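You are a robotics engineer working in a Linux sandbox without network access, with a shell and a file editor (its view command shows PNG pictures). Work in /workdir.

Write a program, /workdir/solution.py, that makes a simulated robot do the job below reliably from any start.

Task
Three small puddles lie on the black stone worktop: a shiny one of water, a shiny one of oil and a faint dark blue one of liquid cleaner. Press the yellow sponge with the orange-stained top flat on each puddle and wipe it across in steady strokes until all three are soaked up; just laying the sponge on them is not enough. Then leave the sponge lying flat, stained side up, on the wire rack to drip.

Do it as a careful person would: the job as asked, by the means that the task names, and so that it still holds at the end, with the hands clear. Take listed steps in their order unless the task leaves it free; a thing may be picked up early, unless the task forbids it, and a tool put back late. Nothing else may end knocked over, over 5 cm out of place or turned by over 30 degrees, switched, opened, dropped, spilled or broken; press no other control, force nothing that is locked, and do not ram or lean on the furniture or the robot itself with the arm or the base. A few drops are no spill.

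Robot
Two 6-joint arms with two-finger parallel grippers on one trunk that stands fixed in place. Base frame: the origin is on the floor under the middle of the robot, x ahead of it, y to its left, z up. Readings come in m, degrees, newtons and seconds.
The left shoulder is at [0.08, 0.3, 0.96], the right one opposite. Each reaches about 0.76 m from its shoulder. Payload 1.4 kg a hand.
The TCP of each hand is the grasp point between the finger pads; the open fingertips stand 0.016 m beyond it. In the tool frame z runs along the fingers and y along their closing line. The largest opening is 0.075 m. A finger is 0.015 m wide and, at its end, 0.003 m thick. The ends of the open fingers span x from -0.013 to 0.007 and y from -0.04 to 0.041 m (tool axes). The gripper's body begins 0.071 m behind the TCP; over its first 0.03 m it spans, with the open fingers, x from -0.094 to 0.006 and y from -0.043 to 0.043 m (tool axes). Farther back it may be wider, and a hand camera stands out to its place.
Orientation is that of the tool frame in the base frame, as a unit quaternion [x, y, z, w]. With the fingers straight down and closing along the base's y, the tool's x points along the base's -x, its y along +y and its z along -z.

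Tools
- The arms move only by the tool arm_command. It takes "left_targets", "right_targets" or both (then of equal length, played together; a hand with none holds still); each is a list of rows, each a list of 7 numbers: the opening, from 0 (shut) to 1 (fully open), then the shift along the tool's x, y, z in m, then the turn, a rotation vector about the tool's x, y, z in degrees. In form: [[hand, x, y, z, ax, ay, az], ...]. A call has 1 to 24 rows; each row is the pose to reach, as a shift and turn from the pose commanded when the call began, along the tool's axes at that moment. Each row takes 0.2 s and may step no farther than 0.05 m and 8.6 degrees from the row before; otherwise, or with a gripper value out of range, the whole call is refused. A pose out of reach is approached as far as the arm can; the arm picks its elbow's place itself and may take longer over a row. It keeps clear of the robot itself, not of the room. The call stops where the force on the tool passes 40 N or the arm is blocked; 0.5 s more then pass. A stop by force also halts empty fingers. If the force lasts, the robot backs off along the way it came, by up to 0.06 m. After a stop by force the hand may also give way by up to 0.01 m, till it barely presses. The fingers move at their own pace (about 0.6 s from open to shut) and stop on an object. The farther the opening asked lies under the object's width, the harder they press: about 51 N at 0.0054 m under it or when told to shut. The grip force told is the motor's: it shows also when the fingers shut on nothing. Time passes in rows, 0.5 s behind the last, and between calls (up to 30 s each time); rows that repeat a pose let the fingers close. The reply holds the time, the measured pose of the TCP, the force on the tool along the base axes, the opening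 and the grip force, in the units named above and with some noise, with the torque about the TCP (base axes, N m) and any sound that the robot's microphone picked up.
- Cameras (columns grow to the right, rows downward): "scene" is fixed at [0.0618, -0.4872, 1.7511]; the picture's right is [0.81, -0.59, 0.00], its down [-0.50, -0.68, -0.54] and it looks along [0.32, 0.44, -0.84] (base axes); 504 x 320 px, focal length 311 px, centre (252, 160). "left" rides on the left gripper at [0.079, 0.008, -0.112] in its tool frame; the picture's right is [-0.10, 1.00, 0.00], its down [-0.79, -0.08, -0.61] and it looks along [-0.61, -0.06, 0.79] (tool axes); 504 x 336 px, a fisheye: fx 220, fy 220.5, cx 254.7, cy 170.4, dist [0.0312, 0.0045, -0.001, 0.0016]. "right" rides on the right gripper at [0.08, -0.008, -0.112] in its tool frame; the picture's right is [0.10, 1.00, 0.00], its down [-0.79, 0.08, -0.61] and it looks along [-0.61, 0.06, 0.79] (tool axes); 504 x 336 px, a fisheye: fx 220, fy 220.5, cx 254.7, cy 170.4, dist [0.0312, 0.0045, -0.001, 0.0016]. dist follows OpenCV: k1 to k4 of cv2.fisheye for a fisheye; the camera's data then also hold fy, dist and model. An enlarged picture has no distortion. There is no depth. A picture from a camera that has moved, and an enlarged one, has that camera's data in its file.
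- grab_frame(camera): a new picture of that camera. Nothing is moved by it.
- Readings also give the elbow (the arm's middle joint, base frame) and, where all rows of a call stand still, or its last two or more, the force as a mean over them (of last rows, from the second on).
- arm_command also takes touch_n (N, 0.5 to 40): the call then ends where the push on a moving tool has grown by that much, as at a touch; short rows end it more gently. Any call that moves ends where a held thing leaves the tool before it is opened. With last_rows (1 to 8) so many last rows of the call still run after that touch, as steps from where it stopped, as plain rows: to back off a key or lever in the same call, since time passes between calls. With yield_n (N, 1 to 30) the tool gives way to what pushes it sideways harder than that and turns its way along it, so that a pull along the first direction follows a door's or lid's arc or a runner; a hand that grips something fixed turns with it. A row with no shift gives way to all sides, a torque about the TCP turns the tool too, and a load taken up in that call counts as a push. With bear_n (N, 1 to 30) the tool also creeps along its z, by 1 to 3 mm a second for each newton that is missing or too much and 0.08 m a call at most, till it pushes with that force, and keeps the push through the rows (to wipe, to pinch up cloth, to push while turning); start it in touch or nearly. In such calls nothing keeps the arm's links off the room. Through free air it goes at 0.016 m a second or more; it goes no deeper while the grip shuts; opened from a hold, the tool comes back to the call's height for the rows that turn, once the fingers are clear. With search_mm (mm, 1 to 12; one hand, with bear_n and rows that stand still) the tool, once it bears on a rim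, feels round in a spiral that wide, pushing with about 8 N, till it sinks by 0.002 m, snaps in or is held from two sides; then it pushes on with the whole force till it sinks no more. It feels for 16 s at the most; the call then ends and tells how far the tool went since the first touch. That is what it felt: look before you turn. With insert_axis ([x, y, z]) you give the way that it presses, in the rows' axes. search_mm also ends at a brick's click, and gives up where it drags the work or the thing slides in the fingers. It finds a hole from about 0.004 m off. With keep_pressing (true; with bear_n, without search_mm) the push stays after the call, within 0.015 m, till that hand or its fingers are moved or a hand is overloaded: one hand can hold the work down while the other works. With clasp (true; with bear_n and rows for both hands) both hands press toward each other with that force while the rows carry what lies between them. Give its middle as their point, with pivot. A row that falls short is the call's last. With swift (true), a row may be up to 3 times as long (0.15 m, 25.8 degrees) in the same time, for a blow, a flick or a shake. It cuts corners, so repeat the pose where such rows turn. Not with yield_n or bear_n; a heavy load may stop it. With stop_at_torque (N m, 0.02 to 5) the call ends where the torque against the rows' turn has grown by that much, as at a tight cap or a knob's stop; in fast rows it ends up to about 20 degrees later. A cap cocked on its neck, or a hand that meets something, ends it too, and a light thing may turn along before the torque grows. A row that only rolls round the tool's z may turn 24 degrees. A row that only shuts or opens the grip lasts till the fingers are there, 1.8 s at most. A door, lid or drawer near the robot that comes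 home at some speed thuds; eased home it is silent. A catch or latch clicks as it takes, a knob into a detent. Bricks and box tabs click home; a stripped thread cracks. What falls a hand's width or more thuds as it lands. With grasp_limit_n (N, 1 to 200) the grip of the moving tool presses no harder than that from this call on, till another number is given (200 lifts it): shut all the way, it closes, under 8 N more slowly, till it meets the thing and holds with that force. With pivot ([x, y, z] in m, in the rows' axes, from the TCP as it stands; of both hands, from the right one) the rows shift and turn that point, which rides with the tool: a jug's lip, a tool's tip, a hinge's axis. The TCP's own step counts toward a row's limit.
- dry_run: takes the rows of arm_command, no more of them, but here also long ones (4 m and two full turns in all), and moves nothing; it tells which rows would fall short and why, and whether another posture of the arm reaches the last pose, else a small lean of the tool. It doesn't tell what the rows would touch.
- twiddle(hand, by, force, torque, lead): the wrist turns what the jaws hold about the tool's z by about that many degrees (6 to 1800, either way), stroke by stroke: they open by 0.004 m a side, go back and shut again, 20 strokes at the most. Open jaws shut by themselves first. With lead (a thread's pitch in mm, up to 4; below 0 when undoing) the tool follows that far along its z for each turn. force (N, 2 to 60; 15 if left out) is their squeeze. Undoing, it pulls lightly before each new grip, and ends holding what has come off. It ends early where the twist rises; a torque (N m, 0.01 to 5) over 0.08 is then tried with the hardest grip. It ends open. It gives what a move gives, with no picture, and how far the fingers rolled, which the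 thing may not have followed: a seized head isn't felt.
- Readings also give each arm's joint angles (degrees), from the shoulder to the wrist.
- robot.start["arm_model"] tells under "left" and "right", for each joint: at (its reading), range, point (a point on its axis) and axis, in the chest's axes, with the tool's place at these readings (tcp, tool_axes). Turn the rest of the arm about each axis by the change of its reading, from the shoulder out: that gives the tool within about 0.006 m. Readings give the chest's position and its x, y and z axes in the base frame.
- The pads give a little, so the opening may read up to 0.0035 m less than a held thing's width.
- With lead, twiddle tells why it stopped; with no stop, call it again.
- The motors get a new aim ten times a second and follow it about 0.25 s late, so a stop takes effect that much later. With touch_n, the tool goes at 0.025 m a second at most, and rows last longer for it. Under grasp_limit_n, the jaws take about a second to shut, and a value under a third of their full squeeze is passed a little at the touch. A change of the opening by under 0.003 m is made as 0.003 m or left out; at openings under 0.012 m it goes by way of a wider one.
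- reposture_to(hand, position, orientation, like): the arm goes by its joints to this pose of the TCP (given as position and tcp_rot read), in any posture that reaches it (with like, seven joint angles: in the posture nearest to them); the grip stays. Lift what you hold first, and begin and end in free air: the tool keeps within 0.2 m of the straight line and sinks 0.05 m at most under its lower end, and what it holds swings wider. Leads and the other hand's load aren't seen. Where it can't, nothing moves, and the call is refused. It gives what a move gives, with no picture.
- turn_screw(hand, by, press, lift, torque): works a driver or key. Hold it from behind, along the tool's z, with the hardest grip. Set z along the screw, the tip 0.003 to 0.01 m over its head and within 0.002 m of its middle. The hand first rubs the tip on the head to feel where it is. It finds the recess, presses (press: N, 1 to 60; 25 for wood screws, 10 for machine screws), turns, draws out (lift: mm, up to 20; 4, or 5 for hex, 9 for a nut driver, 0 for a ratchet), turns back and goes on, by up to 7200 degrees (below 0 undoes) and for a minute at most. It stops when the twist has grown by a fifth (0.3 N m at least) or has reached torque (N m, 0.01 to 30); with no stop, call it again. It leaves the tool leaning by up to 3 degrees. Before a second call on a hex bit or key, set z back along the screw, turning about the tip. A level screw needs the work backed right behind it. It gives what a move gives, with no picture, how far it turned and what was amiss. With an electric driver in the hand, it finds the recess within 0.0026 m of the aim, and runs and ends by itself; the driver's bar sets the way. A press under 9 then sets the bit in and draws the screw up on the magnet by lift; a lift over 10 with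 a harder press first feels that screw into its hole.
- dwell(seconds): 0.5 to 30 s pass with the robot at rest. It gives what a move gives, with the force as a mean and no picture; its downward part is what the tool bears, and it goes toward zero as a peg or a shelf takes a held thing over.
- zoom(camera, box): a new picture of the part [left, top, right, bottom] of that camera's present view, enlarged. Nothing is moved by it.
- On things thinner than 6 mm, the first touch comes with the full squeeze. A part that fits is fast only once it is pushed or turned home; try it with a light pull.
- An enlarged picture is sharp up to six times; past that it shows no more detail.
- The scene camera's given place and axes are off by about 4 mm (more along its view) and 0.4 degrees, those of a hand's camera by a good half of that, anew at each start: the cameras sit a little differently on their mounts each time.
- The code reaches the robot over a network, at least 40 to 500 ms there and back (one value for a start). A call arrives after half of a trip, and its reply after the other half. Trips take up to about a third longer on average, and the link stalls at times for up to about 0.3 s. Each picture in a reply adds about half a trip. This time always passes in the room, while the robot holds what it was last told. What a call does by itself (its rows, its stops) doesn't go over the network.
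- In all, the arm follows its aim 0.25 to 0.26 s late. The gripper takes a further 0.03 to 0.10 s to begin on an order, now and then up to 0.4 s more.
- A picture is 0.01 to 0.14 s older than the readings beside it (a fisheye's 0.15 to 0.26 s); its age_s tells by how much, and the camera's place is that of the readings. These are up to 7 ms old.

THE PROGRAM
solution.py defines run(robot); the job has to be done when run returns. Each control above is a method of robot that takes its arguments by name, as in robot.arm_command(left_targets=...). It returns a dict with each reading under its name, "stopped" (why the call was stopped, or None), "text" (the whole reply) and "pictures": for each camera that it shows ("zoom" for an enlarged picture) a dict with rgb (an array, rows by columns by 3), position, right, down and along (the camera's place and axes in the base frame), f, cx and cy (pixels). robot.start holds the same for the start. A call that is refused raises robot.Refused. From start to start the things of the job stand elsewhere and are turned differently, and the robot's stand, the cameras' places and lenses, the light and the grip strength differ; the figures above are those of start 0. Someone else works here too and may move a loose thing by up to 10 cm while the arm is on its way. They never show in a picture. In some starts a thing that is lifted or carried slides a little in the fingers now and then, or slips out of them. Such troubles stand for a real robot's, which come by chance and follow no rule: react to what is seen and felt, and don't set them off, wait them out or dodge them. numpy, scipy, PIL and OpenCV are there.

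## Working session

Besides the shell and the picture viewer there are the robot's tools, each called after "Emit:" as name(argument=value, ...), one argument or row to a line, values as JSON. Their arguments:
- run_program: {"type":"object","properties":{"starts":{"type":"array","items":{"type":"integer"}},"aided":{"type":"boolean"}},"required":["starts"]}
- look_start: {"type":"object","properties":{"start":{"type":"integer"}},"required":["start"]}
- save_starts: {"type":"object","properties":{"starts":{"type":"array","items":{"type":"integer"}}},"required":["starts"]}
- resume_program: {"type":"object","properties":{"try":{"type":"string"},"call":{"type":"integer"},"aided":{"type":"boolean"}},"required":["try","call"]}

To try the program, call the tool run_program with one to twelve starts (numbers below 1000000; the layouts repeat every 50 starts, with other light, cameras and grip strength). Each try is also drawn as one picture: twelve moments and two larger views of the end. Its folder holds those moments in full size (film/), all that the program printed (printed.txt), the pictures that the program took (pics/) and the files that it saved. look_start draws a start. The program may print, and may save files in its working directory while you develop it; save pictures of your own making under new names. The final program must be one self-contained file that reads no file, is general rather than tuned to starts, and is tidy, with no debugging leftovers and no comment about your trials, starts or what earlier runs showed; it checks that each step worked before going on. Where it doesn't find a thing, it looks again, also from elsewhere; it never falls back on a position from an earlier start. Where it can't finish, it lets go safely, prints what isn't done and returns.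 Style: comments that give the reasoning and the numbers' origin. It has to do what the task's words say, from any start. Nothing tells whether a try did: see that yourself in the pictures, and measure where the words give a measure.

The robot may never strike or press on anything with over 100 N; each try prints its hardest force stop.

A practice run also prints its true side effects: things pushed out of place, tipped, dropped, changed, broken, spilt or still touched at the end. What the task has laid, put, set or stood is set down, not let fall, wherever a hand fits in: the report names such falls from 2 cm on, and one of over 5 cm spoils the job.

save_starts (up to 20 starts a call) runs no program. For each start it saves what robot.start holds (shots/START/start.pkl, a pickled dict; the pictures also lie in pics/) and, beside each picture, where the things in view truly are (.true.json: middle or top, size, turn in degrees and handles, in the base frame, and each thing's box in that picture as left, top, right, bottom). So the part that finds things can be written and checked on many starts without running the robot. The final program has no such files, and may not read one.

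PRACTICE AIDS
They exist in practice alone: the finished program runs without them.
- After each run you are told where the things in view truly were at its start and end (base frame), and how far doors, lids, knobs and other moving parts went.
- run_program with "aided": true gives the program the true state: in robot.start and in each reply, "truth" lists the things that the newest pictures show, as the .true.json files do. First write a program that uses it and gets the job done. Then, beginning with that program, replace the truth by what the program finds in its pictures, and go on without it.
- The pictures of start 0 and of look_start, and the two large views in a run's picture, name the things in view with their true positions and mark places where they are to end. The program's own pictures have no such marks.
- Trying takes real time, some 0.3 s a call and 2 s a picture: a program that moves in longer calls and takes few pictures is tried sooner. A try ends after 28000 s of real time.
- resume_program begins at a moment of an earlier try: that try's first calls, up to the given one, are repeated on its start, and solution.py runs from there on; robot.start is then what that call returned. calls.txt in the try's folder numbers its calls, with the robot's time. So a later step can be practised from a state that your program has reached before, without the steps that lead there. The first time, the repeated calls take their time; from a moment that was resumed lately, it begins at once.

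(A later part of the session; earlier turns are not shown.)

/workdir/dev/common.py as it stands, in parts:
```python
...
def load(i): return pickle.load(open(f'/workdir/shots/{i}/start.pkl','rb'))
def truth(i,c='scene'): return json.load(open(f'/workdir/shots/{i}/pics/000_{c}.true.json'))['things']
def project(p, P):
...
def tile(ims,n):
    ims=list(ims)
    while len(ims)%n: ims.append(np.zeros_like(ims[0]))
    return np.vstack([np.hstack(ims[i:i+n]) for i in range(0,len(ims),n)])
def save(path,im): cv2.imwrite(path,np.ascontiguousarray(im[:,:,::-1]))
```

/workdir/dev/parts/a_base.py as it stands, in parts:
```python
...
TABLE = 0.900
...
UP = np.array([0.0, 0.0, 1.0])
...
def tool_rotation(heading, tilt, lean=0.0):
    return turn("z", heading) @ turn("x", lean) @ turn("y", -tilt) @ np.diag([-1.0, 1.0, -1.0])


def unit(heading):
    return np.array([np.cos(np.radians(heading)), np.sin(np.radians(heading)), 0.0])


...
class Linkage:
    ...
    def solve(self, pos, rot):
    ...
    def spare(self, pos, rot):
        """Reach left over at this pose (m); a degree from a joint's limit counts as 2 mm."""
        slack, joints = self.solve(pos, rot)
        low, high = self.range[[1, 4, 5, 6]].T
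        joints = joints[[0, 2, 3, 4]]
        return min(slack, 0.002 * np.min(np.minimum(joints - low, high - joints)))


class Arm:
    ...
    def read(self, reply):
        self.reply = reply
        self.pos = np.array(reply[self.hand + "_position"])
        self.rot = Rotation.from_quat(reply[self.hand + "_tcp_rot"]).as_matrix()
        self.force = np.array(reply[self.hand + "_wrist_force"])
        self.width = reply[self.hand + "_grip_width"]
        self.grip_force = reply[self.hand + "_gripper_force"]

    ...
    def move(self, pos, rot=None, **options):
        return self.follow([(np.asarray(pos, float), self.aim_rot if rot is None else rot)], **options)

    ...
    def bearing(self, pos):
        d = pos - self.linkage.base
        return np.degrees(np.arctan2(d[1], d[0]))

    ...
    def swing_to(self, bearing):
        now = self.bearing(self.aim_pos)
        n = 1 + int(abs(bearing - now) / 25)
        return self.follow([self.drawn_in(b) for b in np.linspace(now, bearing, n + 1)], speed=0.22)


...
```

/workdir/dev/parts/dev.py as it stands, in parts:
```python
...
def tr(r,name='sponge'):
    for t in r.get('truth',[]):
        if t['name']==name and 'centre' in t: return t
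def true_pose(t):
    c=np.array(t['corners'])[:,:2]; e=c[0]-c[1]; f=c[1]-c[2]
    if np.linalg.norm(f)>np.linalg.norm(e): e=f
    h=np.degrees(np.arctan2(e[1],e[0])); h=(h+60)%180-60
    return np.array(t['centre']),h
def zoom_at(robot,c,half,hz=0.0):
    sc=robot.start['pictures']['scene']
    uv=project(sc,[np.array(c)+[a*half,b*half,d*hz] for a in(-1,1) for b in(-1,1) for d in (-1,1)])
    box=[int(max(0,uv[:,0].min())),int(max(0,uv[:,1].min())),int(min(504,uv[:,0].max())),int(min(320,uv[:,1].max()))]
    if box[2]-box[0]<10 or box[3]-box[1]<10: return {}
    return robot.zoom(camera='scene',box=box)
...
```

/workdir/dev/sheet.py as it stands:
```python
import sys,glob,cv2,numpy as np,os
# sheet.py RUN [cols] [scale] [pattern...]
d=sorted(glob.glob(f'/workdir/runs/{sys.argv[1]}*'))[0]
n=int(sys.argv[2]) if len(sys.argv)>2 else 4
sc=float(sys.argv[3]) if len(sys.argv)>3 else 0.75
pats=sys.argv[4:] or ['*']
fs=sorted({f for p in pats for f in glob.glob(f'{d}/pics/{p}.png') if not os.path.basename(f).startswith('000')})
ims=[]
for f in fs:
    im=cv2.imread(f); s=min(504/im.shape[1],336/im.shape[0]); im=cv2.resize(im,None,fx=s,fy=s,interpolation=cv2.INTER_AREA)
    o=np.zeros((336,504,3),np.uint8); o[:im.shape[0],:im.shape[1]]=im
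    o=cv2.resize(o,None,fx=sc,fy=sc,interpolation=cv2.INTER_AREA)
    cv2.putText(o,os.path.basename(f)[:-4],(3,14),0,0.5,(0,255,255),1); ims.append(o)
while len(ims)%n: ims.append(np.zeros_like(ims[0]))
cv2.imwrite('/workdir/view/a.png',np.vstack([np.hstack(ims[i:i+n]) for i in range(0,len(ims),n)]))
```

Emit:
run_program(
  starts=[10],
  aided=true,
)

```text
start 10: the program ran to its end; ended at 98 s after 57 calls; force stops 0; side effects: sponge is still touched; picture: runs/009_start10/film.png
truly, at the start (base frame, m): sponge middle [0.581, -0.049, 0.917]; drying rack top [0.6, 0.16, 0.918], turned 0.0 degrees; drying rack middle [0.6, 0.16, 0.909], turned 0.0 degrees
truly, at the end (base frame, m): sponge middle [0.412, -0.346, 0.926]; drying rack top [0.6, 0.16, 0.918], turned 0.0 degrees; cup of orange wash middle [0.729, -0.332, 0.917], turned -90.0 degrees; empty portion cup middle [0.71, -0.205, 0.917], turned -90.0 degrees; drying rack middle [0.6, 0.16, 0.909], turned 0.0 degrees; top left island unit drawer middle [0.567, -0.04, 0.769], slid to 0.0 (shut 0.0, open 0.475); empty portion cup middle [0.795, -0.22, 0.917], turned -90.0 degrees; middle island unit drawer middle [0.567, -0.65, 0.768], slid to 0.0 (shut 0.0, open 0.475); cup with dried pink paint middle [0.82, -0.384, 0.917], turned -90.0 degrees; cup of rose wash middle [0.85, -0.316, 0.917], turned -90.0 degrees
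truly, parts that move: top left island unit drawer slides from 0 (shut) to 475 (open) mm: 0 at the start, 0 to 0 on the way, 0 at the end; second left island unit drawer slides from 0 (shut) to 475 (open) mm: 0 at the start, 0 to 0 on the way, 0 at the end; middle island unit drawer slides from 0 (shut) to 475 (open) mm: 0 at the start, 0 to 0 on the way, 0 at the end; third left island unit drawer slides from 0 (shut) to 475 (open) mm: 0 at the start, 0 to 0 on the way, 0 at the end
 rot=[3, -4, -1] tilt=46 hd=-1 F=[5.7, 2.2, 3.6] w=0.0 gf=54.4
  r t=58.4 p=[0.492, -0.02, 0.922] off=[-8, 10, -8] rot=[2, -2, 1] tilt=44 hd=1 F=[-8.0, -4.0, 6.7] w=0.0 gf=52.9
     truth [0.492, -0.041, 0.921] -5.1 0.951 [0.92, 0.905, 0.928, 0.918] rel [ 0.     -0.0212 -0.0009]
  r t=61.3 p=[0.409, -0.018, 0.927] off=[19, 12, -3] rot=[4, -5, -1] tilt=47 hd=-1 F=[5.5, 2.5, 4.8] w=0.0 gf=53.4
     truth [0.425, -0.04, 0.92] 3.1 0.947 [0.922, 0.909, 0.923, 0.908] rel [ 0.0164 -0.0216 -0.0072]
  r t=64.7 p=[0.491, 0.006, 0.922] off=[-9, 11, -8] rot=[2, -2, 1] tilt=44 hd=1 F=[-9.4, -4.8, 6.9] w=0.0 gf=53.6
  r t=67.5 p=[0.409, 0.007, 0.927] off=[19, 12, -3] rot=[4, -5, -1] tilt=47 hd=-1 F=[6.1, 2.8, 4.8] w=0.0 gf=53.4
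  r t=68.9 p=[0.389, -0.005, 0.937] off=[-1, 0, -33] rot=[0, 1, 0] tilt=41 hd=0 F=[1.5, -1.1, -2.0] w=0.0 gf=53.4
  r t=71.1 p=[0.409, -0.32, 0.946] off=[-11, 0, -4] rot=[0, 3, 1] tilt=39 hd=1 F=[-3.1, 0.6, -2.0] w=0.0 gf=41.8
  r t=73.0 p=[0.499, -0.181, 0.945] off=[-11, -1, -5] rot=[0, 2, 1] tilt=40 hd=1 F=[-4.6, -2.5, -3.2] w=0.0 gf=41.6
  r t=74.0 p=[0.503, -0.179, 0.934] off=[-7, 1, 4] rot=[0, 2, 1] tilt=40 hd=1 F=[0.6, -1.0, 2.8] w=0.0 gf=41.1
  r t=75.6 p=[0.505, -0.178, 0.931] off=[-5, 2, 1] rot=[0, 1, 1] tilt=41 hd=1 F=[1.6, 0.3, 4.5] w=0.0 gf=41.3
     truth [0.505, -0.203, 0.919] -14.3 0.94 [0.928, 0.904, 0.914, 0.908] rel [ 0.0003 -0.0252 -0.012 ]
  r t=78.7 p=[0.615, -0.173, 0.923] off=[0, 7, -7] rot=[0, -3, 1] tilt=45 hd=1 F=[-12.2, -1.3, 4.9] w=0.0 gf=41.6
  r t=81.5 p=[0.535, -0.175, 0.926] off=[25, 5, -4] rot=[1, -7, 0] tilt=49 hd=1 F=[7.1, 0.1, 4.5] w=0.0 gf=41.6
  r t=85.0 p=[0.616, -0.142, 0.92] off=[1, 5, -10] rot=[0, -4, 0] tilt=46 hd=0 F=[-10.1, -3.2, 5.0] w=0.0 gf=41.6
     truth [0.614, -0.165, 0.923] -18.9 0.953 [0.92, 0.923, 0.93, 0.93] rel [-0.0019 -0.0226  0.0032]
  r t=88.3 p=[0.537, -0.141, 0.925] off=[27, 6, -5] rot=[2, -8, 0] tilt=50 hd=0 F=[8.2, 0.3, 5.4] w=0.0 gf=41.5
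     truth [0.546, -0.167, 0.92] -15.4 0.946 [0.909, 0.925, 0.906, 0.921] rel [ 0.0093 -0.0257 -0.0048]
  r t=92.0 p=[0.615, -0.109, 0.92] off=[0, 6, -11] rot=[0, -4, 0] tilt=46 hd=0 F=[-10.6, -1.6, 5.2] w=0.0 gf=42.4
  r t=94.8 p=[0.537, -0.108, 0.925] off=[27, 7, -5] rot=[3, -8, 0] tilt=50 hd=0 F=[6.5, 0.6, 5.3] w=0.0 gf=41.9
  r t=96.1 p=[0.515, -0.113, 0.932] off=[5, 2, -38] rot=[0, -1, 0] tilt=43 hd=0 F=[1.5, -1.8, -0.1] w=0.0 gf=41.4
  r t=97.9 p=[0.41, -0.32, 0.947] off=[-10, 0, -3] rot=[0, 3, 0] tilt=39 hd=0 F=[5.3, 0.2, 0.2] w=0.0 gf=42.2
```

```bash
cd /workdir; cut -c1-150 runs/009_start10/printed.txt | head -24; python3 dev/sheet.py 009 4 0.8
```

```text
  r t=3.7 p=[0.338, -0.301, 1.039] off=[-2, -1, -1] rot=[0, 0, 0] tilt=12 hd=0 F=[0.5, -0.8, -1.2] w=0.0751 gf=0.0
  r t=6.3 p=[0.533, -0.043, 0.978] off=[-1, -3, 0] rot=[0, 1, 0] tilt=41 hd=-7 F=[-5.4, -4.8, -1.5] w=0.0751 gf=0.0
  r t=8.3 p=[0.577, -0.048, 0.934] off=[-4, -2, 8] rot=[0, 0, 0] tilt=42 hd=-7 F=[-8.1, -4.4, -0.2] w=0.0751 gf=0.1
  r t=15.3 p=[0.586, -0.04, 0.939] off=[5, 6, 13] rot=[1, -2, 0] tilt=44 hd=-7 F=[-3.9, -2.5, -0.1] w=0.0032 gf=9.2
  r t=16.7 p=[0.586, -0.04, 0.939] off=[5, 6, 13] rot=[1, -2, 0] tilt=44 hd=-7 F=[-3.6, -2.7, 0.7] w=0.0032 gf=9.0
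     truth [0.593, -0.056, 0.918] -6.4 0.939 [0.909, 0.907, 0.929, 0.929] rel [ 0.0071 -0.0163 -0.0214]
  r t=17.8 p=[0.58, -0.044, 0.954] off=[-1, 2, 2] rot=[0, -1, 0] tilt=43 hd=-7 F=[-12.5, -8.1, -4.3] w=0.0032 gf=8.2
  r t=20.0 p=[0.394, -0.177, 0.953] off=[4, 3, 3] rot=[0, -1, 0] tilt=43 hd=-0 F=[3.5, 2.5, 2.1] w=0.0032 gf=9.0
  r t=21.0 p=[0.394, -0.177, 0.939] off=[4, 3, 9] rot=[1, -2, 0] tilt=44 hd=-0 F=[-0.3, 1.5, 2.9] w=0.0032 gf=7.8
  r t=22.6 p=[0.396, -0.175, 0.935] off=[6, 5, 5] rot=[1, -2, 0] tilt=44 hd=0 F=[-0.7, 1.3, 4.4] w=0.0032 gf=7.6
     truth [0.405, -0.195, 0.917] -3.2 0.936 [0.905, 0.906, 0.904, 0.929] rel [ 0.0089 -0.0198 -0.0181]
  r t=25.7 p=[0.508, -0.174, 0.926] off=[8, 6, -4] rot=[1, -4, 0] tilt=46 hd=-0 F=[-7.6, -0.5, 5.3] w=0.0032 gf=7.6
  r t=28.5 p=[0.422, -0.172, 0.928] off=[32, 8, -2] rot=[3, -8, -1] tilt=50 hd=-1 F=[4.8, 0.3, 4.2] w=0.0032 gf=7.7
  r t=31.9 p=[0.513, -0.146, 0.922] off=[13, 6, -8] rot=[1, -6, 0] tilt=48 hd=-0 F=[-7.8, -0.6, 7.2] w=0.0 gf=53.4
     truth [0.516, -0.169, 0.92] -4.4 0.948 [0.924, 0.904, 0.925, 0.915] rel [ 0.003  -0.0225 -0.002 ]
  r t=34.7 p=[0.426, -0.142, 0.926] off=[36, 10, -5] rot=[4, -10, -1] tilt=52 hd=-1 F=[5.4, -0.6, 4.2] w=0.0 gf=54.0
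     truth [0.444, -0.164, 0.921] 3.8 0.949 [0.924, 0.91, 0.922, 0.91] rel [ 0.0175 -0.0219 -0.0045]
  r t=38.2 p=[0.512, -0.118, 0.922] off=[12, 7, -8] rot=[2, -6, 0] tilt=48 hd=-0 F=[-7.9, -0.9, 6.8] w=0.0 gf=54.1
  r t=41.0 p=[0.426, -0.113, 0.925] off=[36, 12, -5] rot=[4, -10, -2] tilt=52 hd=-1 F=[7.2, 1.0, 4.9] w=0.0 gf=53.7
  r t=42.4 p=[0.401, -0.124, 0.935] off=[11, 1, -35] rot=[1, -3, -1] tilt=45 hd=-1 F=[0.9, -1.1, -0.9] w=0.0 gf=53.8
  r t=44.0 p=[0.414, -0.32, 0.946] off=[-6, 0, -4] rot=[-1, 2, 1] tilt=40 hd=1 F=[-2.7, 2.0, -1.3] w=0.0 gf=53.9
  r t=46.5 p=[0.379, -0.058, 0.942] off=[-11, -4, -8] rot=[-1, 3, 1] tilt=39 hd=1 F=[-3.6, -7.3, -2.1] w=0.0 gf=53.6
  r t=47.5 p=[0.382, -0.054, 0.934] off=[-8, 1, 4] rot=[0, 2, 1] tilt=40 hd=1 F=[0.0, -1.0, 3.7] w=0.0 gf=53.6
  r t=49.1 p=[0.383, -0.054, 0.932] off=[-7, 1, 2] rot=[0, 1, 1] tilt=41 hd=1 F=[-0.7, 1.5, 5.1] w=0.0 gf=53.3
```

View /workdir/view/a.png

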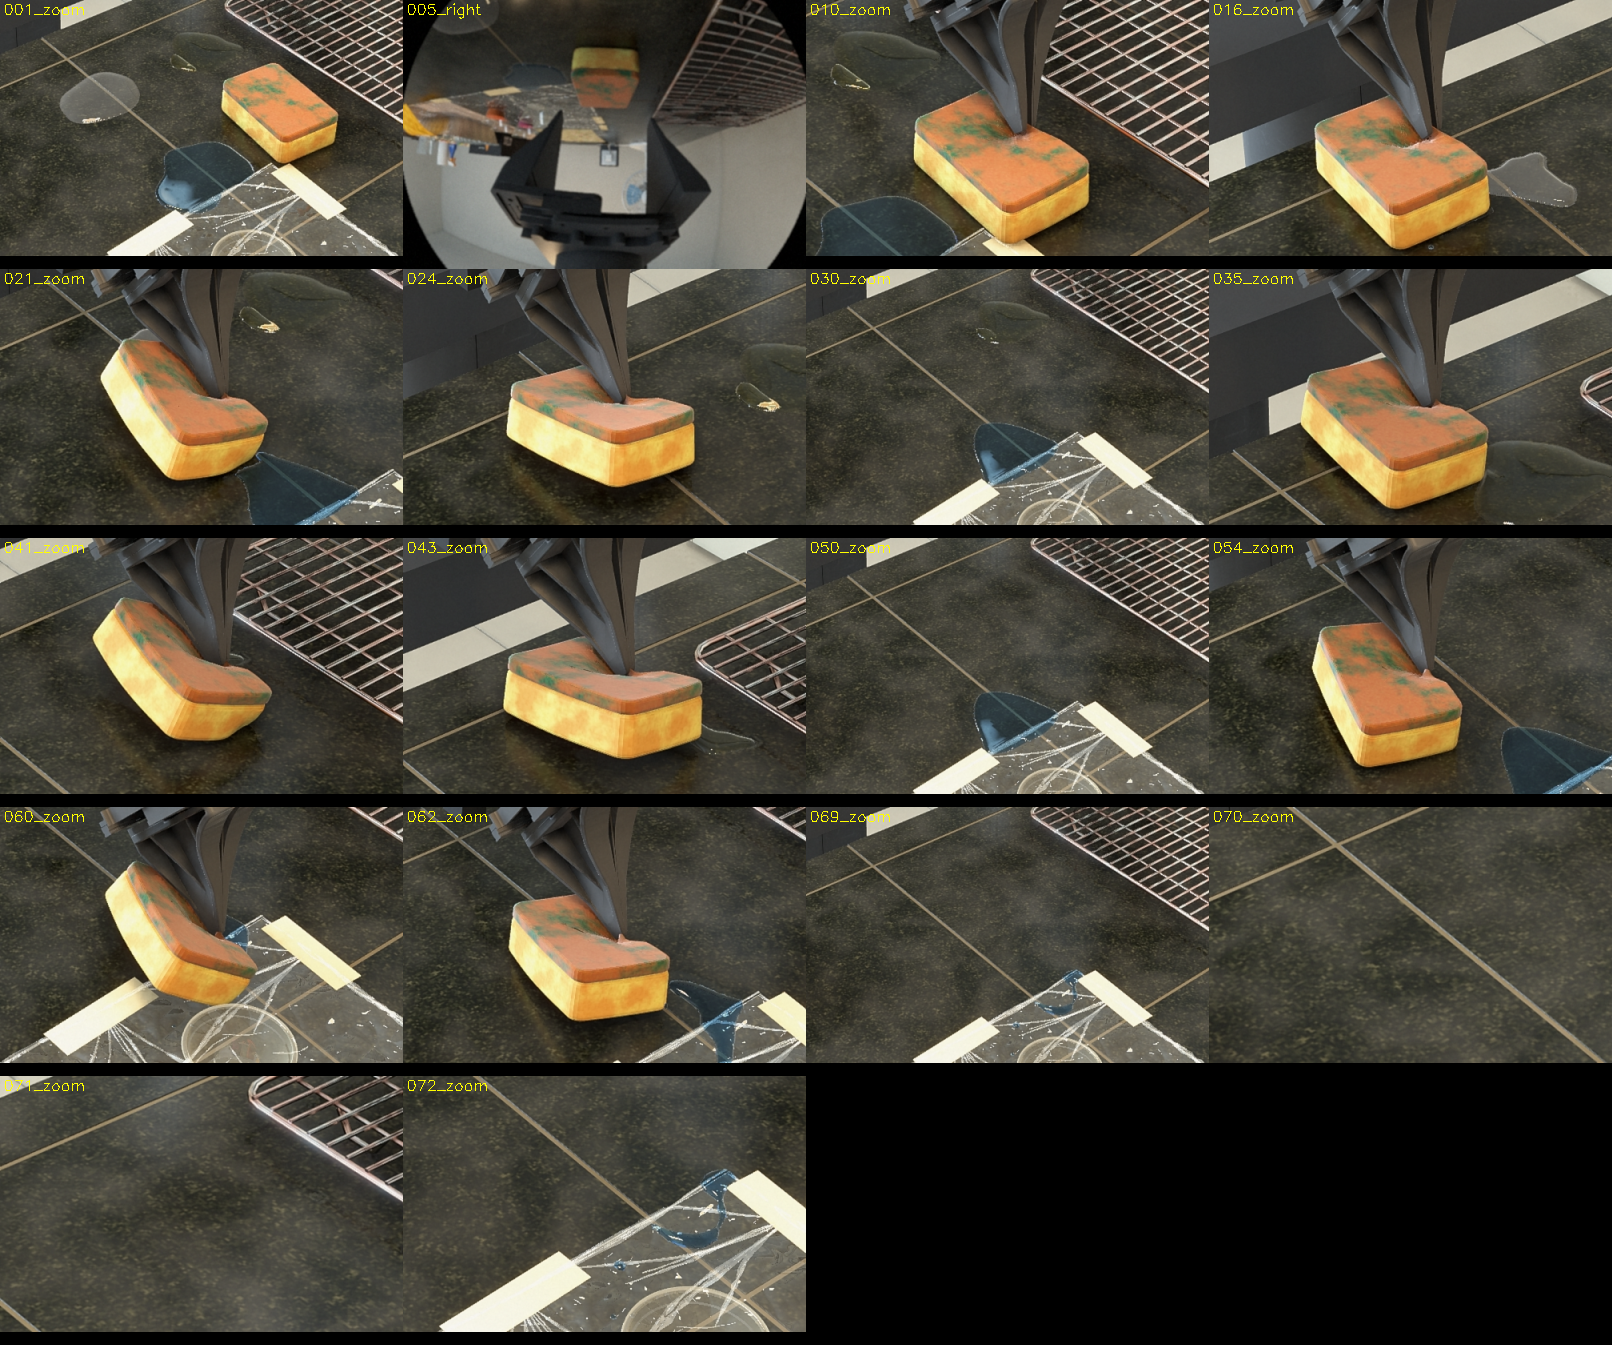

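```bash
cd /workdir/dev; cat > t_col.py <<'EOF'
from common import *
exec(open('parts/dev.py').read().split('def zoom_at')[0])
out=[]
for i in range(50):
    s=load(i); p=s['pictures']['scene']; t=truth(i)
    c,h=true_pose([a for a in t if a['name']=='sponge'][0])
    u=np.array([np.cos(np.radians(h)),np.sin(np.radians(h)),0]); v=np.array([-u[1],u[0],0])
    uu,vv,_=project(p,c); x,y=int(uu),int(vv)
    crop=p['rgb'][max(0,y-35):y+35,max(0,x-35):x+35]
    o=np.zeros((70,70,3),np.uint8); o[:crop.shape[0],:crop.shape[1]]=crop
    hsv=cv2.cvtColor(o,cv2.COLOR_RGB2HSV_FULL)
    out.append(np.hstack([o,np.dstack([hsv[...,1]]*3)]))
    m=(hsv[...,1]>110)&(hsv[...,2]>70)
    if i%4==0: print(i,'hue',np.percentile(hsv[...,0][m]*360/256,[5,25,50,75,95]).round(),'sat',np.percentile(hsv[...,1][m],[5,50,95]),'val',np.percentile(hsv[...,2][m],[5,50,95]).round())
save('../view/a.png',cv2.resize(tile(out,7),None,fx=1.6,fy=1.6))
EOF
python3 t_col.py
```

```text
Traceback (most recent call last):
  File "/workdir/dev/t_col.py", line 14, in <module>
    if i%4==0: print(i,'hue',np.percentile(hsv[...,0][m]*360/256,[5,25,50,75,95]).round(),'sat',np.percentile(hsv[...,1][m],[5,50,95]),'val',np.percentile(hsv[...,2][m],[5,50,95]).round())
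                                           ~~~~~~~~~~~~~^~~~
OverflowError: Python integer 360 out of bounds for uint8
```

View /workdir/view/a.png

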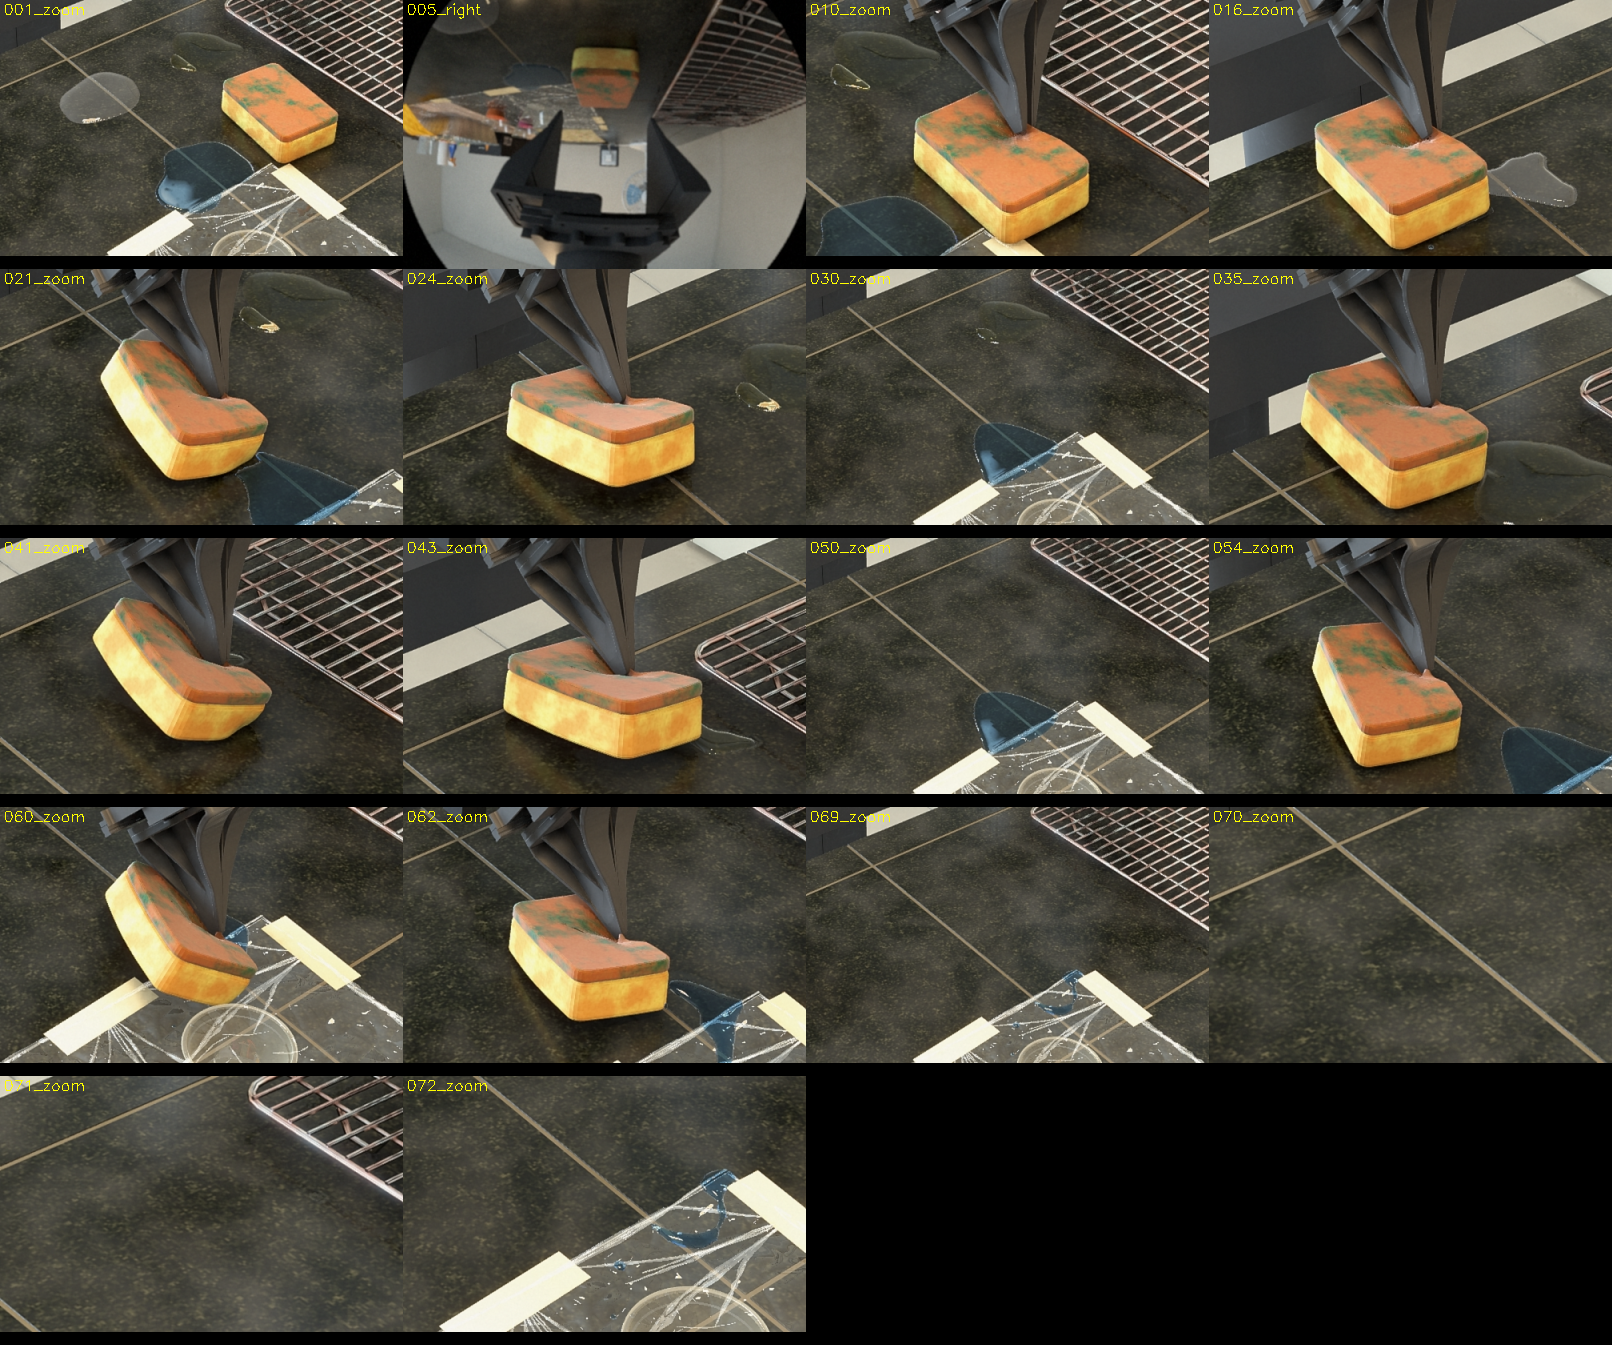

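```bash
cd /workdir/dev; sed -i 's/\*360\/256/*1.40625/' t_col.py; python3 t_col.py
```

```text
0 hue [22. 24. 30. 38. 46.] sat [116. 151. 178.] val [ 88. 125. 146.]
4 hue [20. 22. 27. 35. 41.] sat [116. 148. 178.] val [ 90. 145. 168.]
8 hue [21. 22. 25. 31. 39.] sat [124. 166. 186.] val [ 77. 129. 152.]
12 hue [21. 22. 28. 35. 41.] sat [117.   147.   194.25] val [ 96. 137. 157.]
16 hue [21. 22. 27. 35. 45.] sat [116. 155. 179.] val [ 80. 130. 165.]
20 hue [22. 24. 28. 38. 46.] sat [116. 150. 172.] val [ 93. 142. 171.]
24 hue [21. 22. 27. 32. 38.] sat [122.  158.  197.1] val [ 79. 141. 168.]
28 hue [22. 24. 28. 34. 39.] sat [117. 150. 196.] val [ 79. 161. 193.]
32 hue [21. 22. 25. 33. 41.] sat [115.   153.   178.75] val [ 90. 132. 150.]
36 hue [22. 24. 28. 34. 41.] sat [120.5 157.  195. ] val [ 88. 138. 162.]
40 hue [21. 22. 27. 32. 38.] sat [123. 156. 188.] val [ 76. 162. 193.]
44 hue [21. 22. 27. 34. 39.] sat [121.   158.   190.45] val [ 76. 137. 169.]
48 hue [20. 22. 27. 37. 42.] sat [117. 145. 168.] val [ 88. 123. 143.]
```

View /workdir/view/a.png

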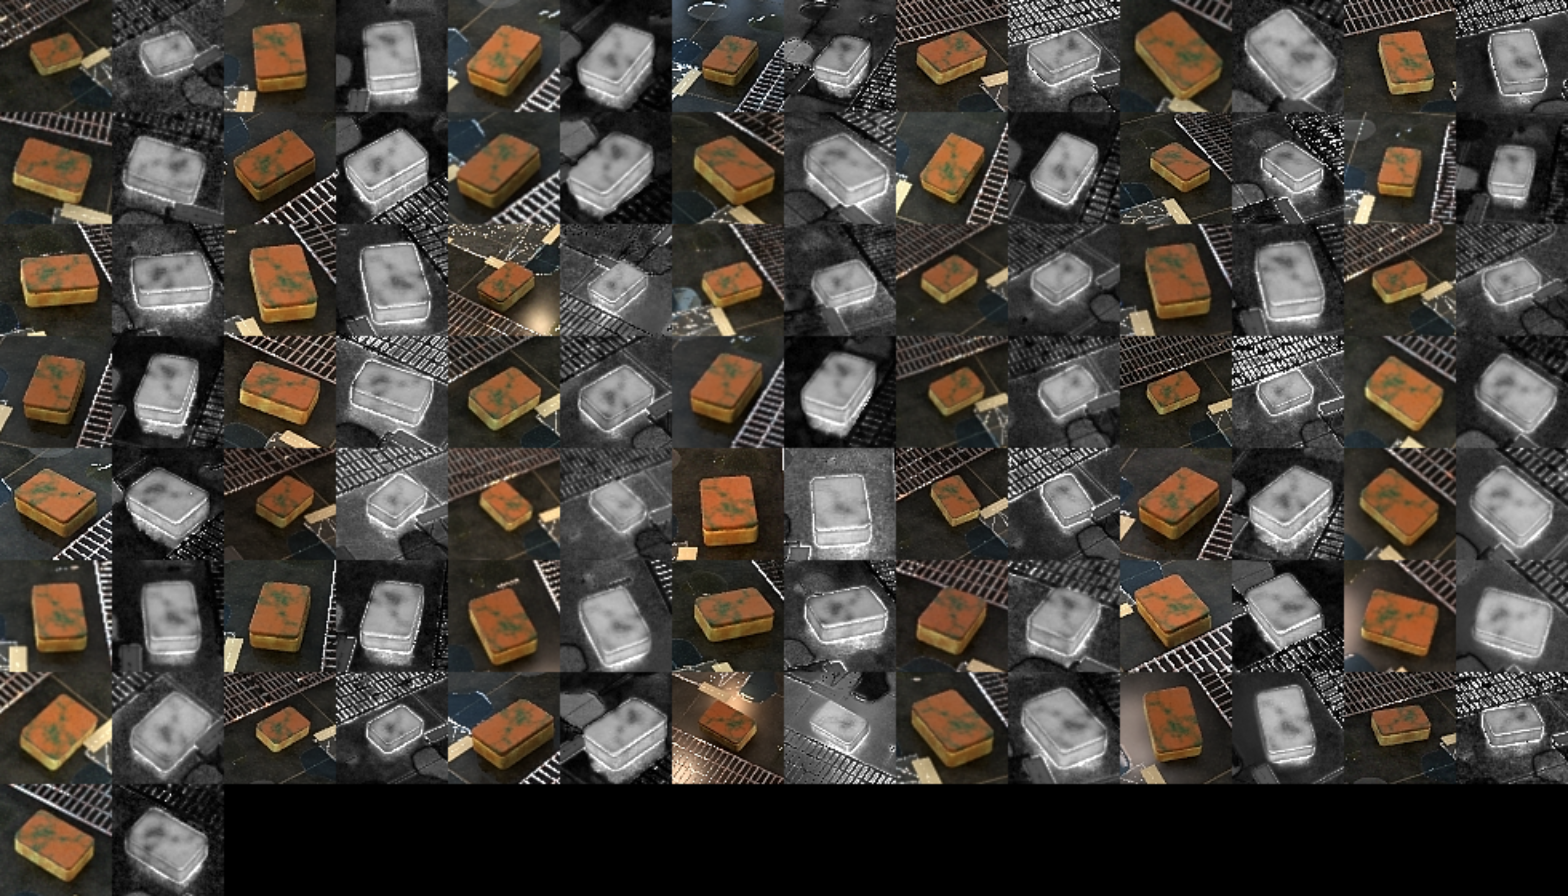

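```bash
cd /workdir/dev; cat > t_plan.py <<'EOF'
from common import load,truth
exec(open('parts/a_base.py').read()); exec(open('parts/dev.py').read())
def cam_clear(pos,rot): return (pos+rot@[0.086,0,-0.121])[2]-0.016-TABLE
def plans(L,c,a):
    out=[]
    for h0 in (a,a+180):
        for s in (0.005,0.015,0.025,0.033):
            for d in (0,-7,7,-14,14):
                if abs(d)>7 and s<0.03: continue
                for lean in (0,-6,6,-12,12):
                    for t in range(-20,57,2):
                        R=tool_rotation(h0+d,t,lean); p=np.r_[c[:2],0.927]-s*unit(h0)
                        if L.spare(p+0.028*UP,R)<0.004 or L.spare(p,R)<0.004 or cam_clear(p,R)<0.012: continue
                        out.append((s*200+abs(d)*0.5+abs(lean)*0.5+max(0,t-44)*0.5,(h0+180)%360-180,s,d,lean,t)); break
    return sorted(out)
s=load(0); LR=Linkage(s,'right'); LL=Linkage(s,'left')
for i in [0,3,5,6,14,15,16,17,19,28,29,30,32,33,38,39,40,45,46,48]:
    c,a=true_pose([x for x in truth(i) if x['name']=='sponge'][0])
    print(i,c[:2],round(a),'R',[np.round(p,3).tolist() for p in plans(LR,c,a)[:1]],'L',[np.round(p,3).tolist() for p in plans(LL,c,a)[:1]])
EOF
time python3 t_plan.py
```

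```text
0 [ 0.587 -0.041] -14 R [[1.0, -14.191, 0.005, 0.0, 0.0, 44.0]] L [[2.0, -14.191, 0.005, 0.0, 0.0, 46.0]]
3 [ 0.646 -0.085] -1 R [[2.0, -1.273, 0.005, 0.0, 0.0, 46.0]] L [[24.6, -1.273, 0.033, -14.0, -12.0, 54.0]]
5 [ 0.653 -0.09 ] -21 R [[6.0, -20.854, 0.005, 0.0, 0.0, 54.0]] L []
6 [ 0.563 -0.037] 85 R [[4.0, 84.864, 0.005, 0.0, -6.0, 40.0]] L [[11.0, -95.136, 0.005, 0.0, 12.0, 52.0]]
14 [ 0.554 -0.087] 83 R [[1.0, 82.954, 0.005, 0.0, 0.0, 40.0]] L [[14.5, -97.046, 0.005, 7.0, 12.0, 52.0]]
15 [ 0.653 -0.078] -16 R [[6.0, -16.209, 0.005, 0.0, 0.0, 54.0]] L [[17.6, -16.209, 0.033, 0.0, -12.0, 54.0]]
16 [ 0.652 -0.085] 84 R [[21.6, 84.226, 0.033, -14.0, -12.0, 48.0]] L []
17 [0.594 0.06 ] 93 R [[21.1, 92.573, 0.033, -7.0, -12.0, 54.0]] L [[7.0, -87.427, 0.005, 0.0, 12.0, 44.0]]
19 [ 0.651 -0.032] -6 R [[6.0, -5.774, 0.005, 0.0, 0.0, 54.0]] L [[10.0, -5.774, 0.025, 0.0, 0.0, 54.0]]
28 [ 0.55  -0.038] 91 R [[4.0, 91.287, 0.005, 0.0, -6.0, 40.0]] L [[6.0, -88.713, 0.005, 0.0, 6.0, 48.0]]
29 [ 0.657 -0.091] 17 R [[2.0, 17.43, 0.005, 0.0, 0.0, 46.0]] L []
30 [ 0.567 -0.036] 100 R [[10.5, -80.327, 0.005, -7.0, 12.0, -20.0]] L [[6.0, -80.327, 0.005, 0.0, 0.0, 54.0]]
32 [ 0.595 -0.037] 80 R [[7.0, 80.433, 0.005, 0.0, -12.0, 40.0]] L [[24.6, -99.567, 0.033, 14.0, 12.0, 54.0]]
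33 [0.591 0.021] -18 R [[8.0, -17.622, 0.005, 0.0, 12.0, 46.0]] L [[1.0, -17.622, 0.005, 0.0, 0.0, 38.0]]
38 [0.554 0.017] 87 R [[5.0, 87.427, 0.005, 0.0, -6.0, 46.0]] L [[6.0, -92.573, 0.005, 0.0, 6.0, 48.0]]
39 [ 0.577 -0.035] 89 R [[7.0, 88.727, 0.005, 0.0, -12.0, 40.0]] L [[11.5, -91.273, 0.005, 7.0, 12.0, 46.0]]
40 [ 0.639 -0.033] 89 R [[23.6, 89.356, 0.033, -14.0, -12.0, 52.0]] L []
45 [0.636 0.029] -6 R [[12.0, -5.711, 0.005, 0.0, 12.0, 54.0]] L [[3.0, -5.711, 0.005, 0.0, 0.0, 48.0]]
46 [0.651 0.012] 9 R [[8.0, 8.94, 0.015, 0.0, 0.0, 54.0]] L [[11.0, 8.94, 0.005, 0.0, -12.0, 52.0]]
48 [0.614 0.016] -10 R [[8.0, -9.673, 0.005, 0.0, 6.0, 52.0]] L [[1.0, -9.673, 0.005, 0.0, 0.0, 44.0]]
real	0m22.894s
user	0m22.456s
sys	0m0.160s
```

```bash
cd /workdir/dev; cat > e6.py <<'EOF'
import json
def show(s,tag=''): pass
def cam_clear(pos,rot): return (pos+rot@[0.086,0,-0.121])[2]-0.016-TABLE
def plans(L,c,a):
    out=[]
    for h0 in (a,a+180):
        if np.cos(np.radians(h0))<-0.4: continue
        for s in (0.005,0.033):
            for d in (0,-14,14):
                if abs(d)>7 and s<0.03: continue
                for lean in (0,-12,12):
                    for t in range(20,57,2):
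                        R=tool_rotation(h0+d,t,lean); p=np.r_[c[:2],0.927]-s*unit(h0)
                        if L.spare(p+0.028*UP,R)<0.004: continue
                        if cam_clear(p,R)>0.012: out.append((s*200+abs(d)*0.5+abs(lean)*0.5+max(0,t-44)*0.5,p.tolist(),(h0+d+180)%360-180,t,lean))
                        break
    return sorted(out)
def hand_zoom(robot,hand,pic,c,half,hz=0.0):
    uv=project(pic,[np.array(c)+[a*half,b*half,d*hz] for a in(-1,1) for b in(-1,1) for d in (-1,1)])
    box=[int(max(0,uv[:,0].min())),int(max(0,uv[:,1].min())),int(min(504,uv[:,0].max())),int(min(336,uv[:,1].max()))]
    return robot.zoom(camera=hand,box=box)
def run(robot):
    log={}
    r=Arm(robot,'right'); l=Arm(robot,'left')
    for a in (r,l):
        if a.pos[2]<0.98: a.move([a.pos[0],a.pos[1],0.99])
        a.opening=1.0
        a.swing_to(70*a.outward)
    log['truth']=robot.grab_frame(camera='scene')['truth']
    for x in (0.45,0.67):
        for y in (-0.29,-0.07,0.15):
            zoom_at(robot,(x,y,0.9),0.11)
    r.swing_to(0)
    for p,h,t in [((0.40,-0.24,1.10),15,24),((0.42,-0.08,1.10),15,28)]:
        assert r.linkage.spare(np.array(p),tool_rotation(h,t))>0.003
        r.move(p,tool_rotation(h,t),settle=2)
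        pic=robot.grab_frame(camera='right')['pictures']['right']
        for y in (-0.15,0.02): hand_zoom(robot,'right',pic,(0.56,y,0.9),0.13)
    c,h=true_pose(tr(robot.grab_frame(camera='scene')) or tr({'truth':log['truth']}))
    best=min([(*plans(a.linkage,c,h)[0],a.hand) for a in (r,l) if plans(a.linkage,c,h)])
    a=r if best[-1]=='right' else l
    if a is l: r.swing_to(-50); l.swing_to(-10)
    p=np.array(best[1]); R=tool_rotation(*best[2:5]); log['plan']=best; log['poses']=[]
    rad=unit(a.bearing(p))
    for q in (p+0.06*UP-0.04*rad,p+0.03*UP):
        a.move(q,R,settle=2)
        rep=robot.grab_frame(camera=a.hand); pic=rep['pictures'][a.hand]
        hand_zoom(robot,a.hand,pic,c,0.06,0.02)
        log['poses'].append(dict(pos=a.pos.tolist(),rot=a.rot.tolist(),aim=q.tolist(),truth=tr(rep)))
    zoom_at(robot,c,0.08,0.03)
    json.dump(log,open('log.json','w'))
EOF
cat parts/a_base.py parts/dev.py e6.py > ../solution.py
python3 - <<'EOF'
import os; os.chdir('/workdir/dev')
from common import load
exec(open('parts/a_base.py').read())
L=Linkage(load(0),'right')
for p,h,t in [((0.40,-0.24,1.10),15,24),((0.42,-0.08,1.10),15,28)]: print(L.spare(np.array(p),tool_rotation(h,t)),L.solve(np.array(p),tool_rotation(h,t)))
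EOF
```

```text
0.015922777131053126 (np.float64(0.05335706524650957), array([ 9.72633663, 66.3309988 , 80.03861143, 87.79026703, -4.97184098]))
0.010568906255454464 (np.float64(0.017156922011952347), array([27.07700634, 43.39103574, 82.71554687, 98.37141559, 16.06709628]))
```

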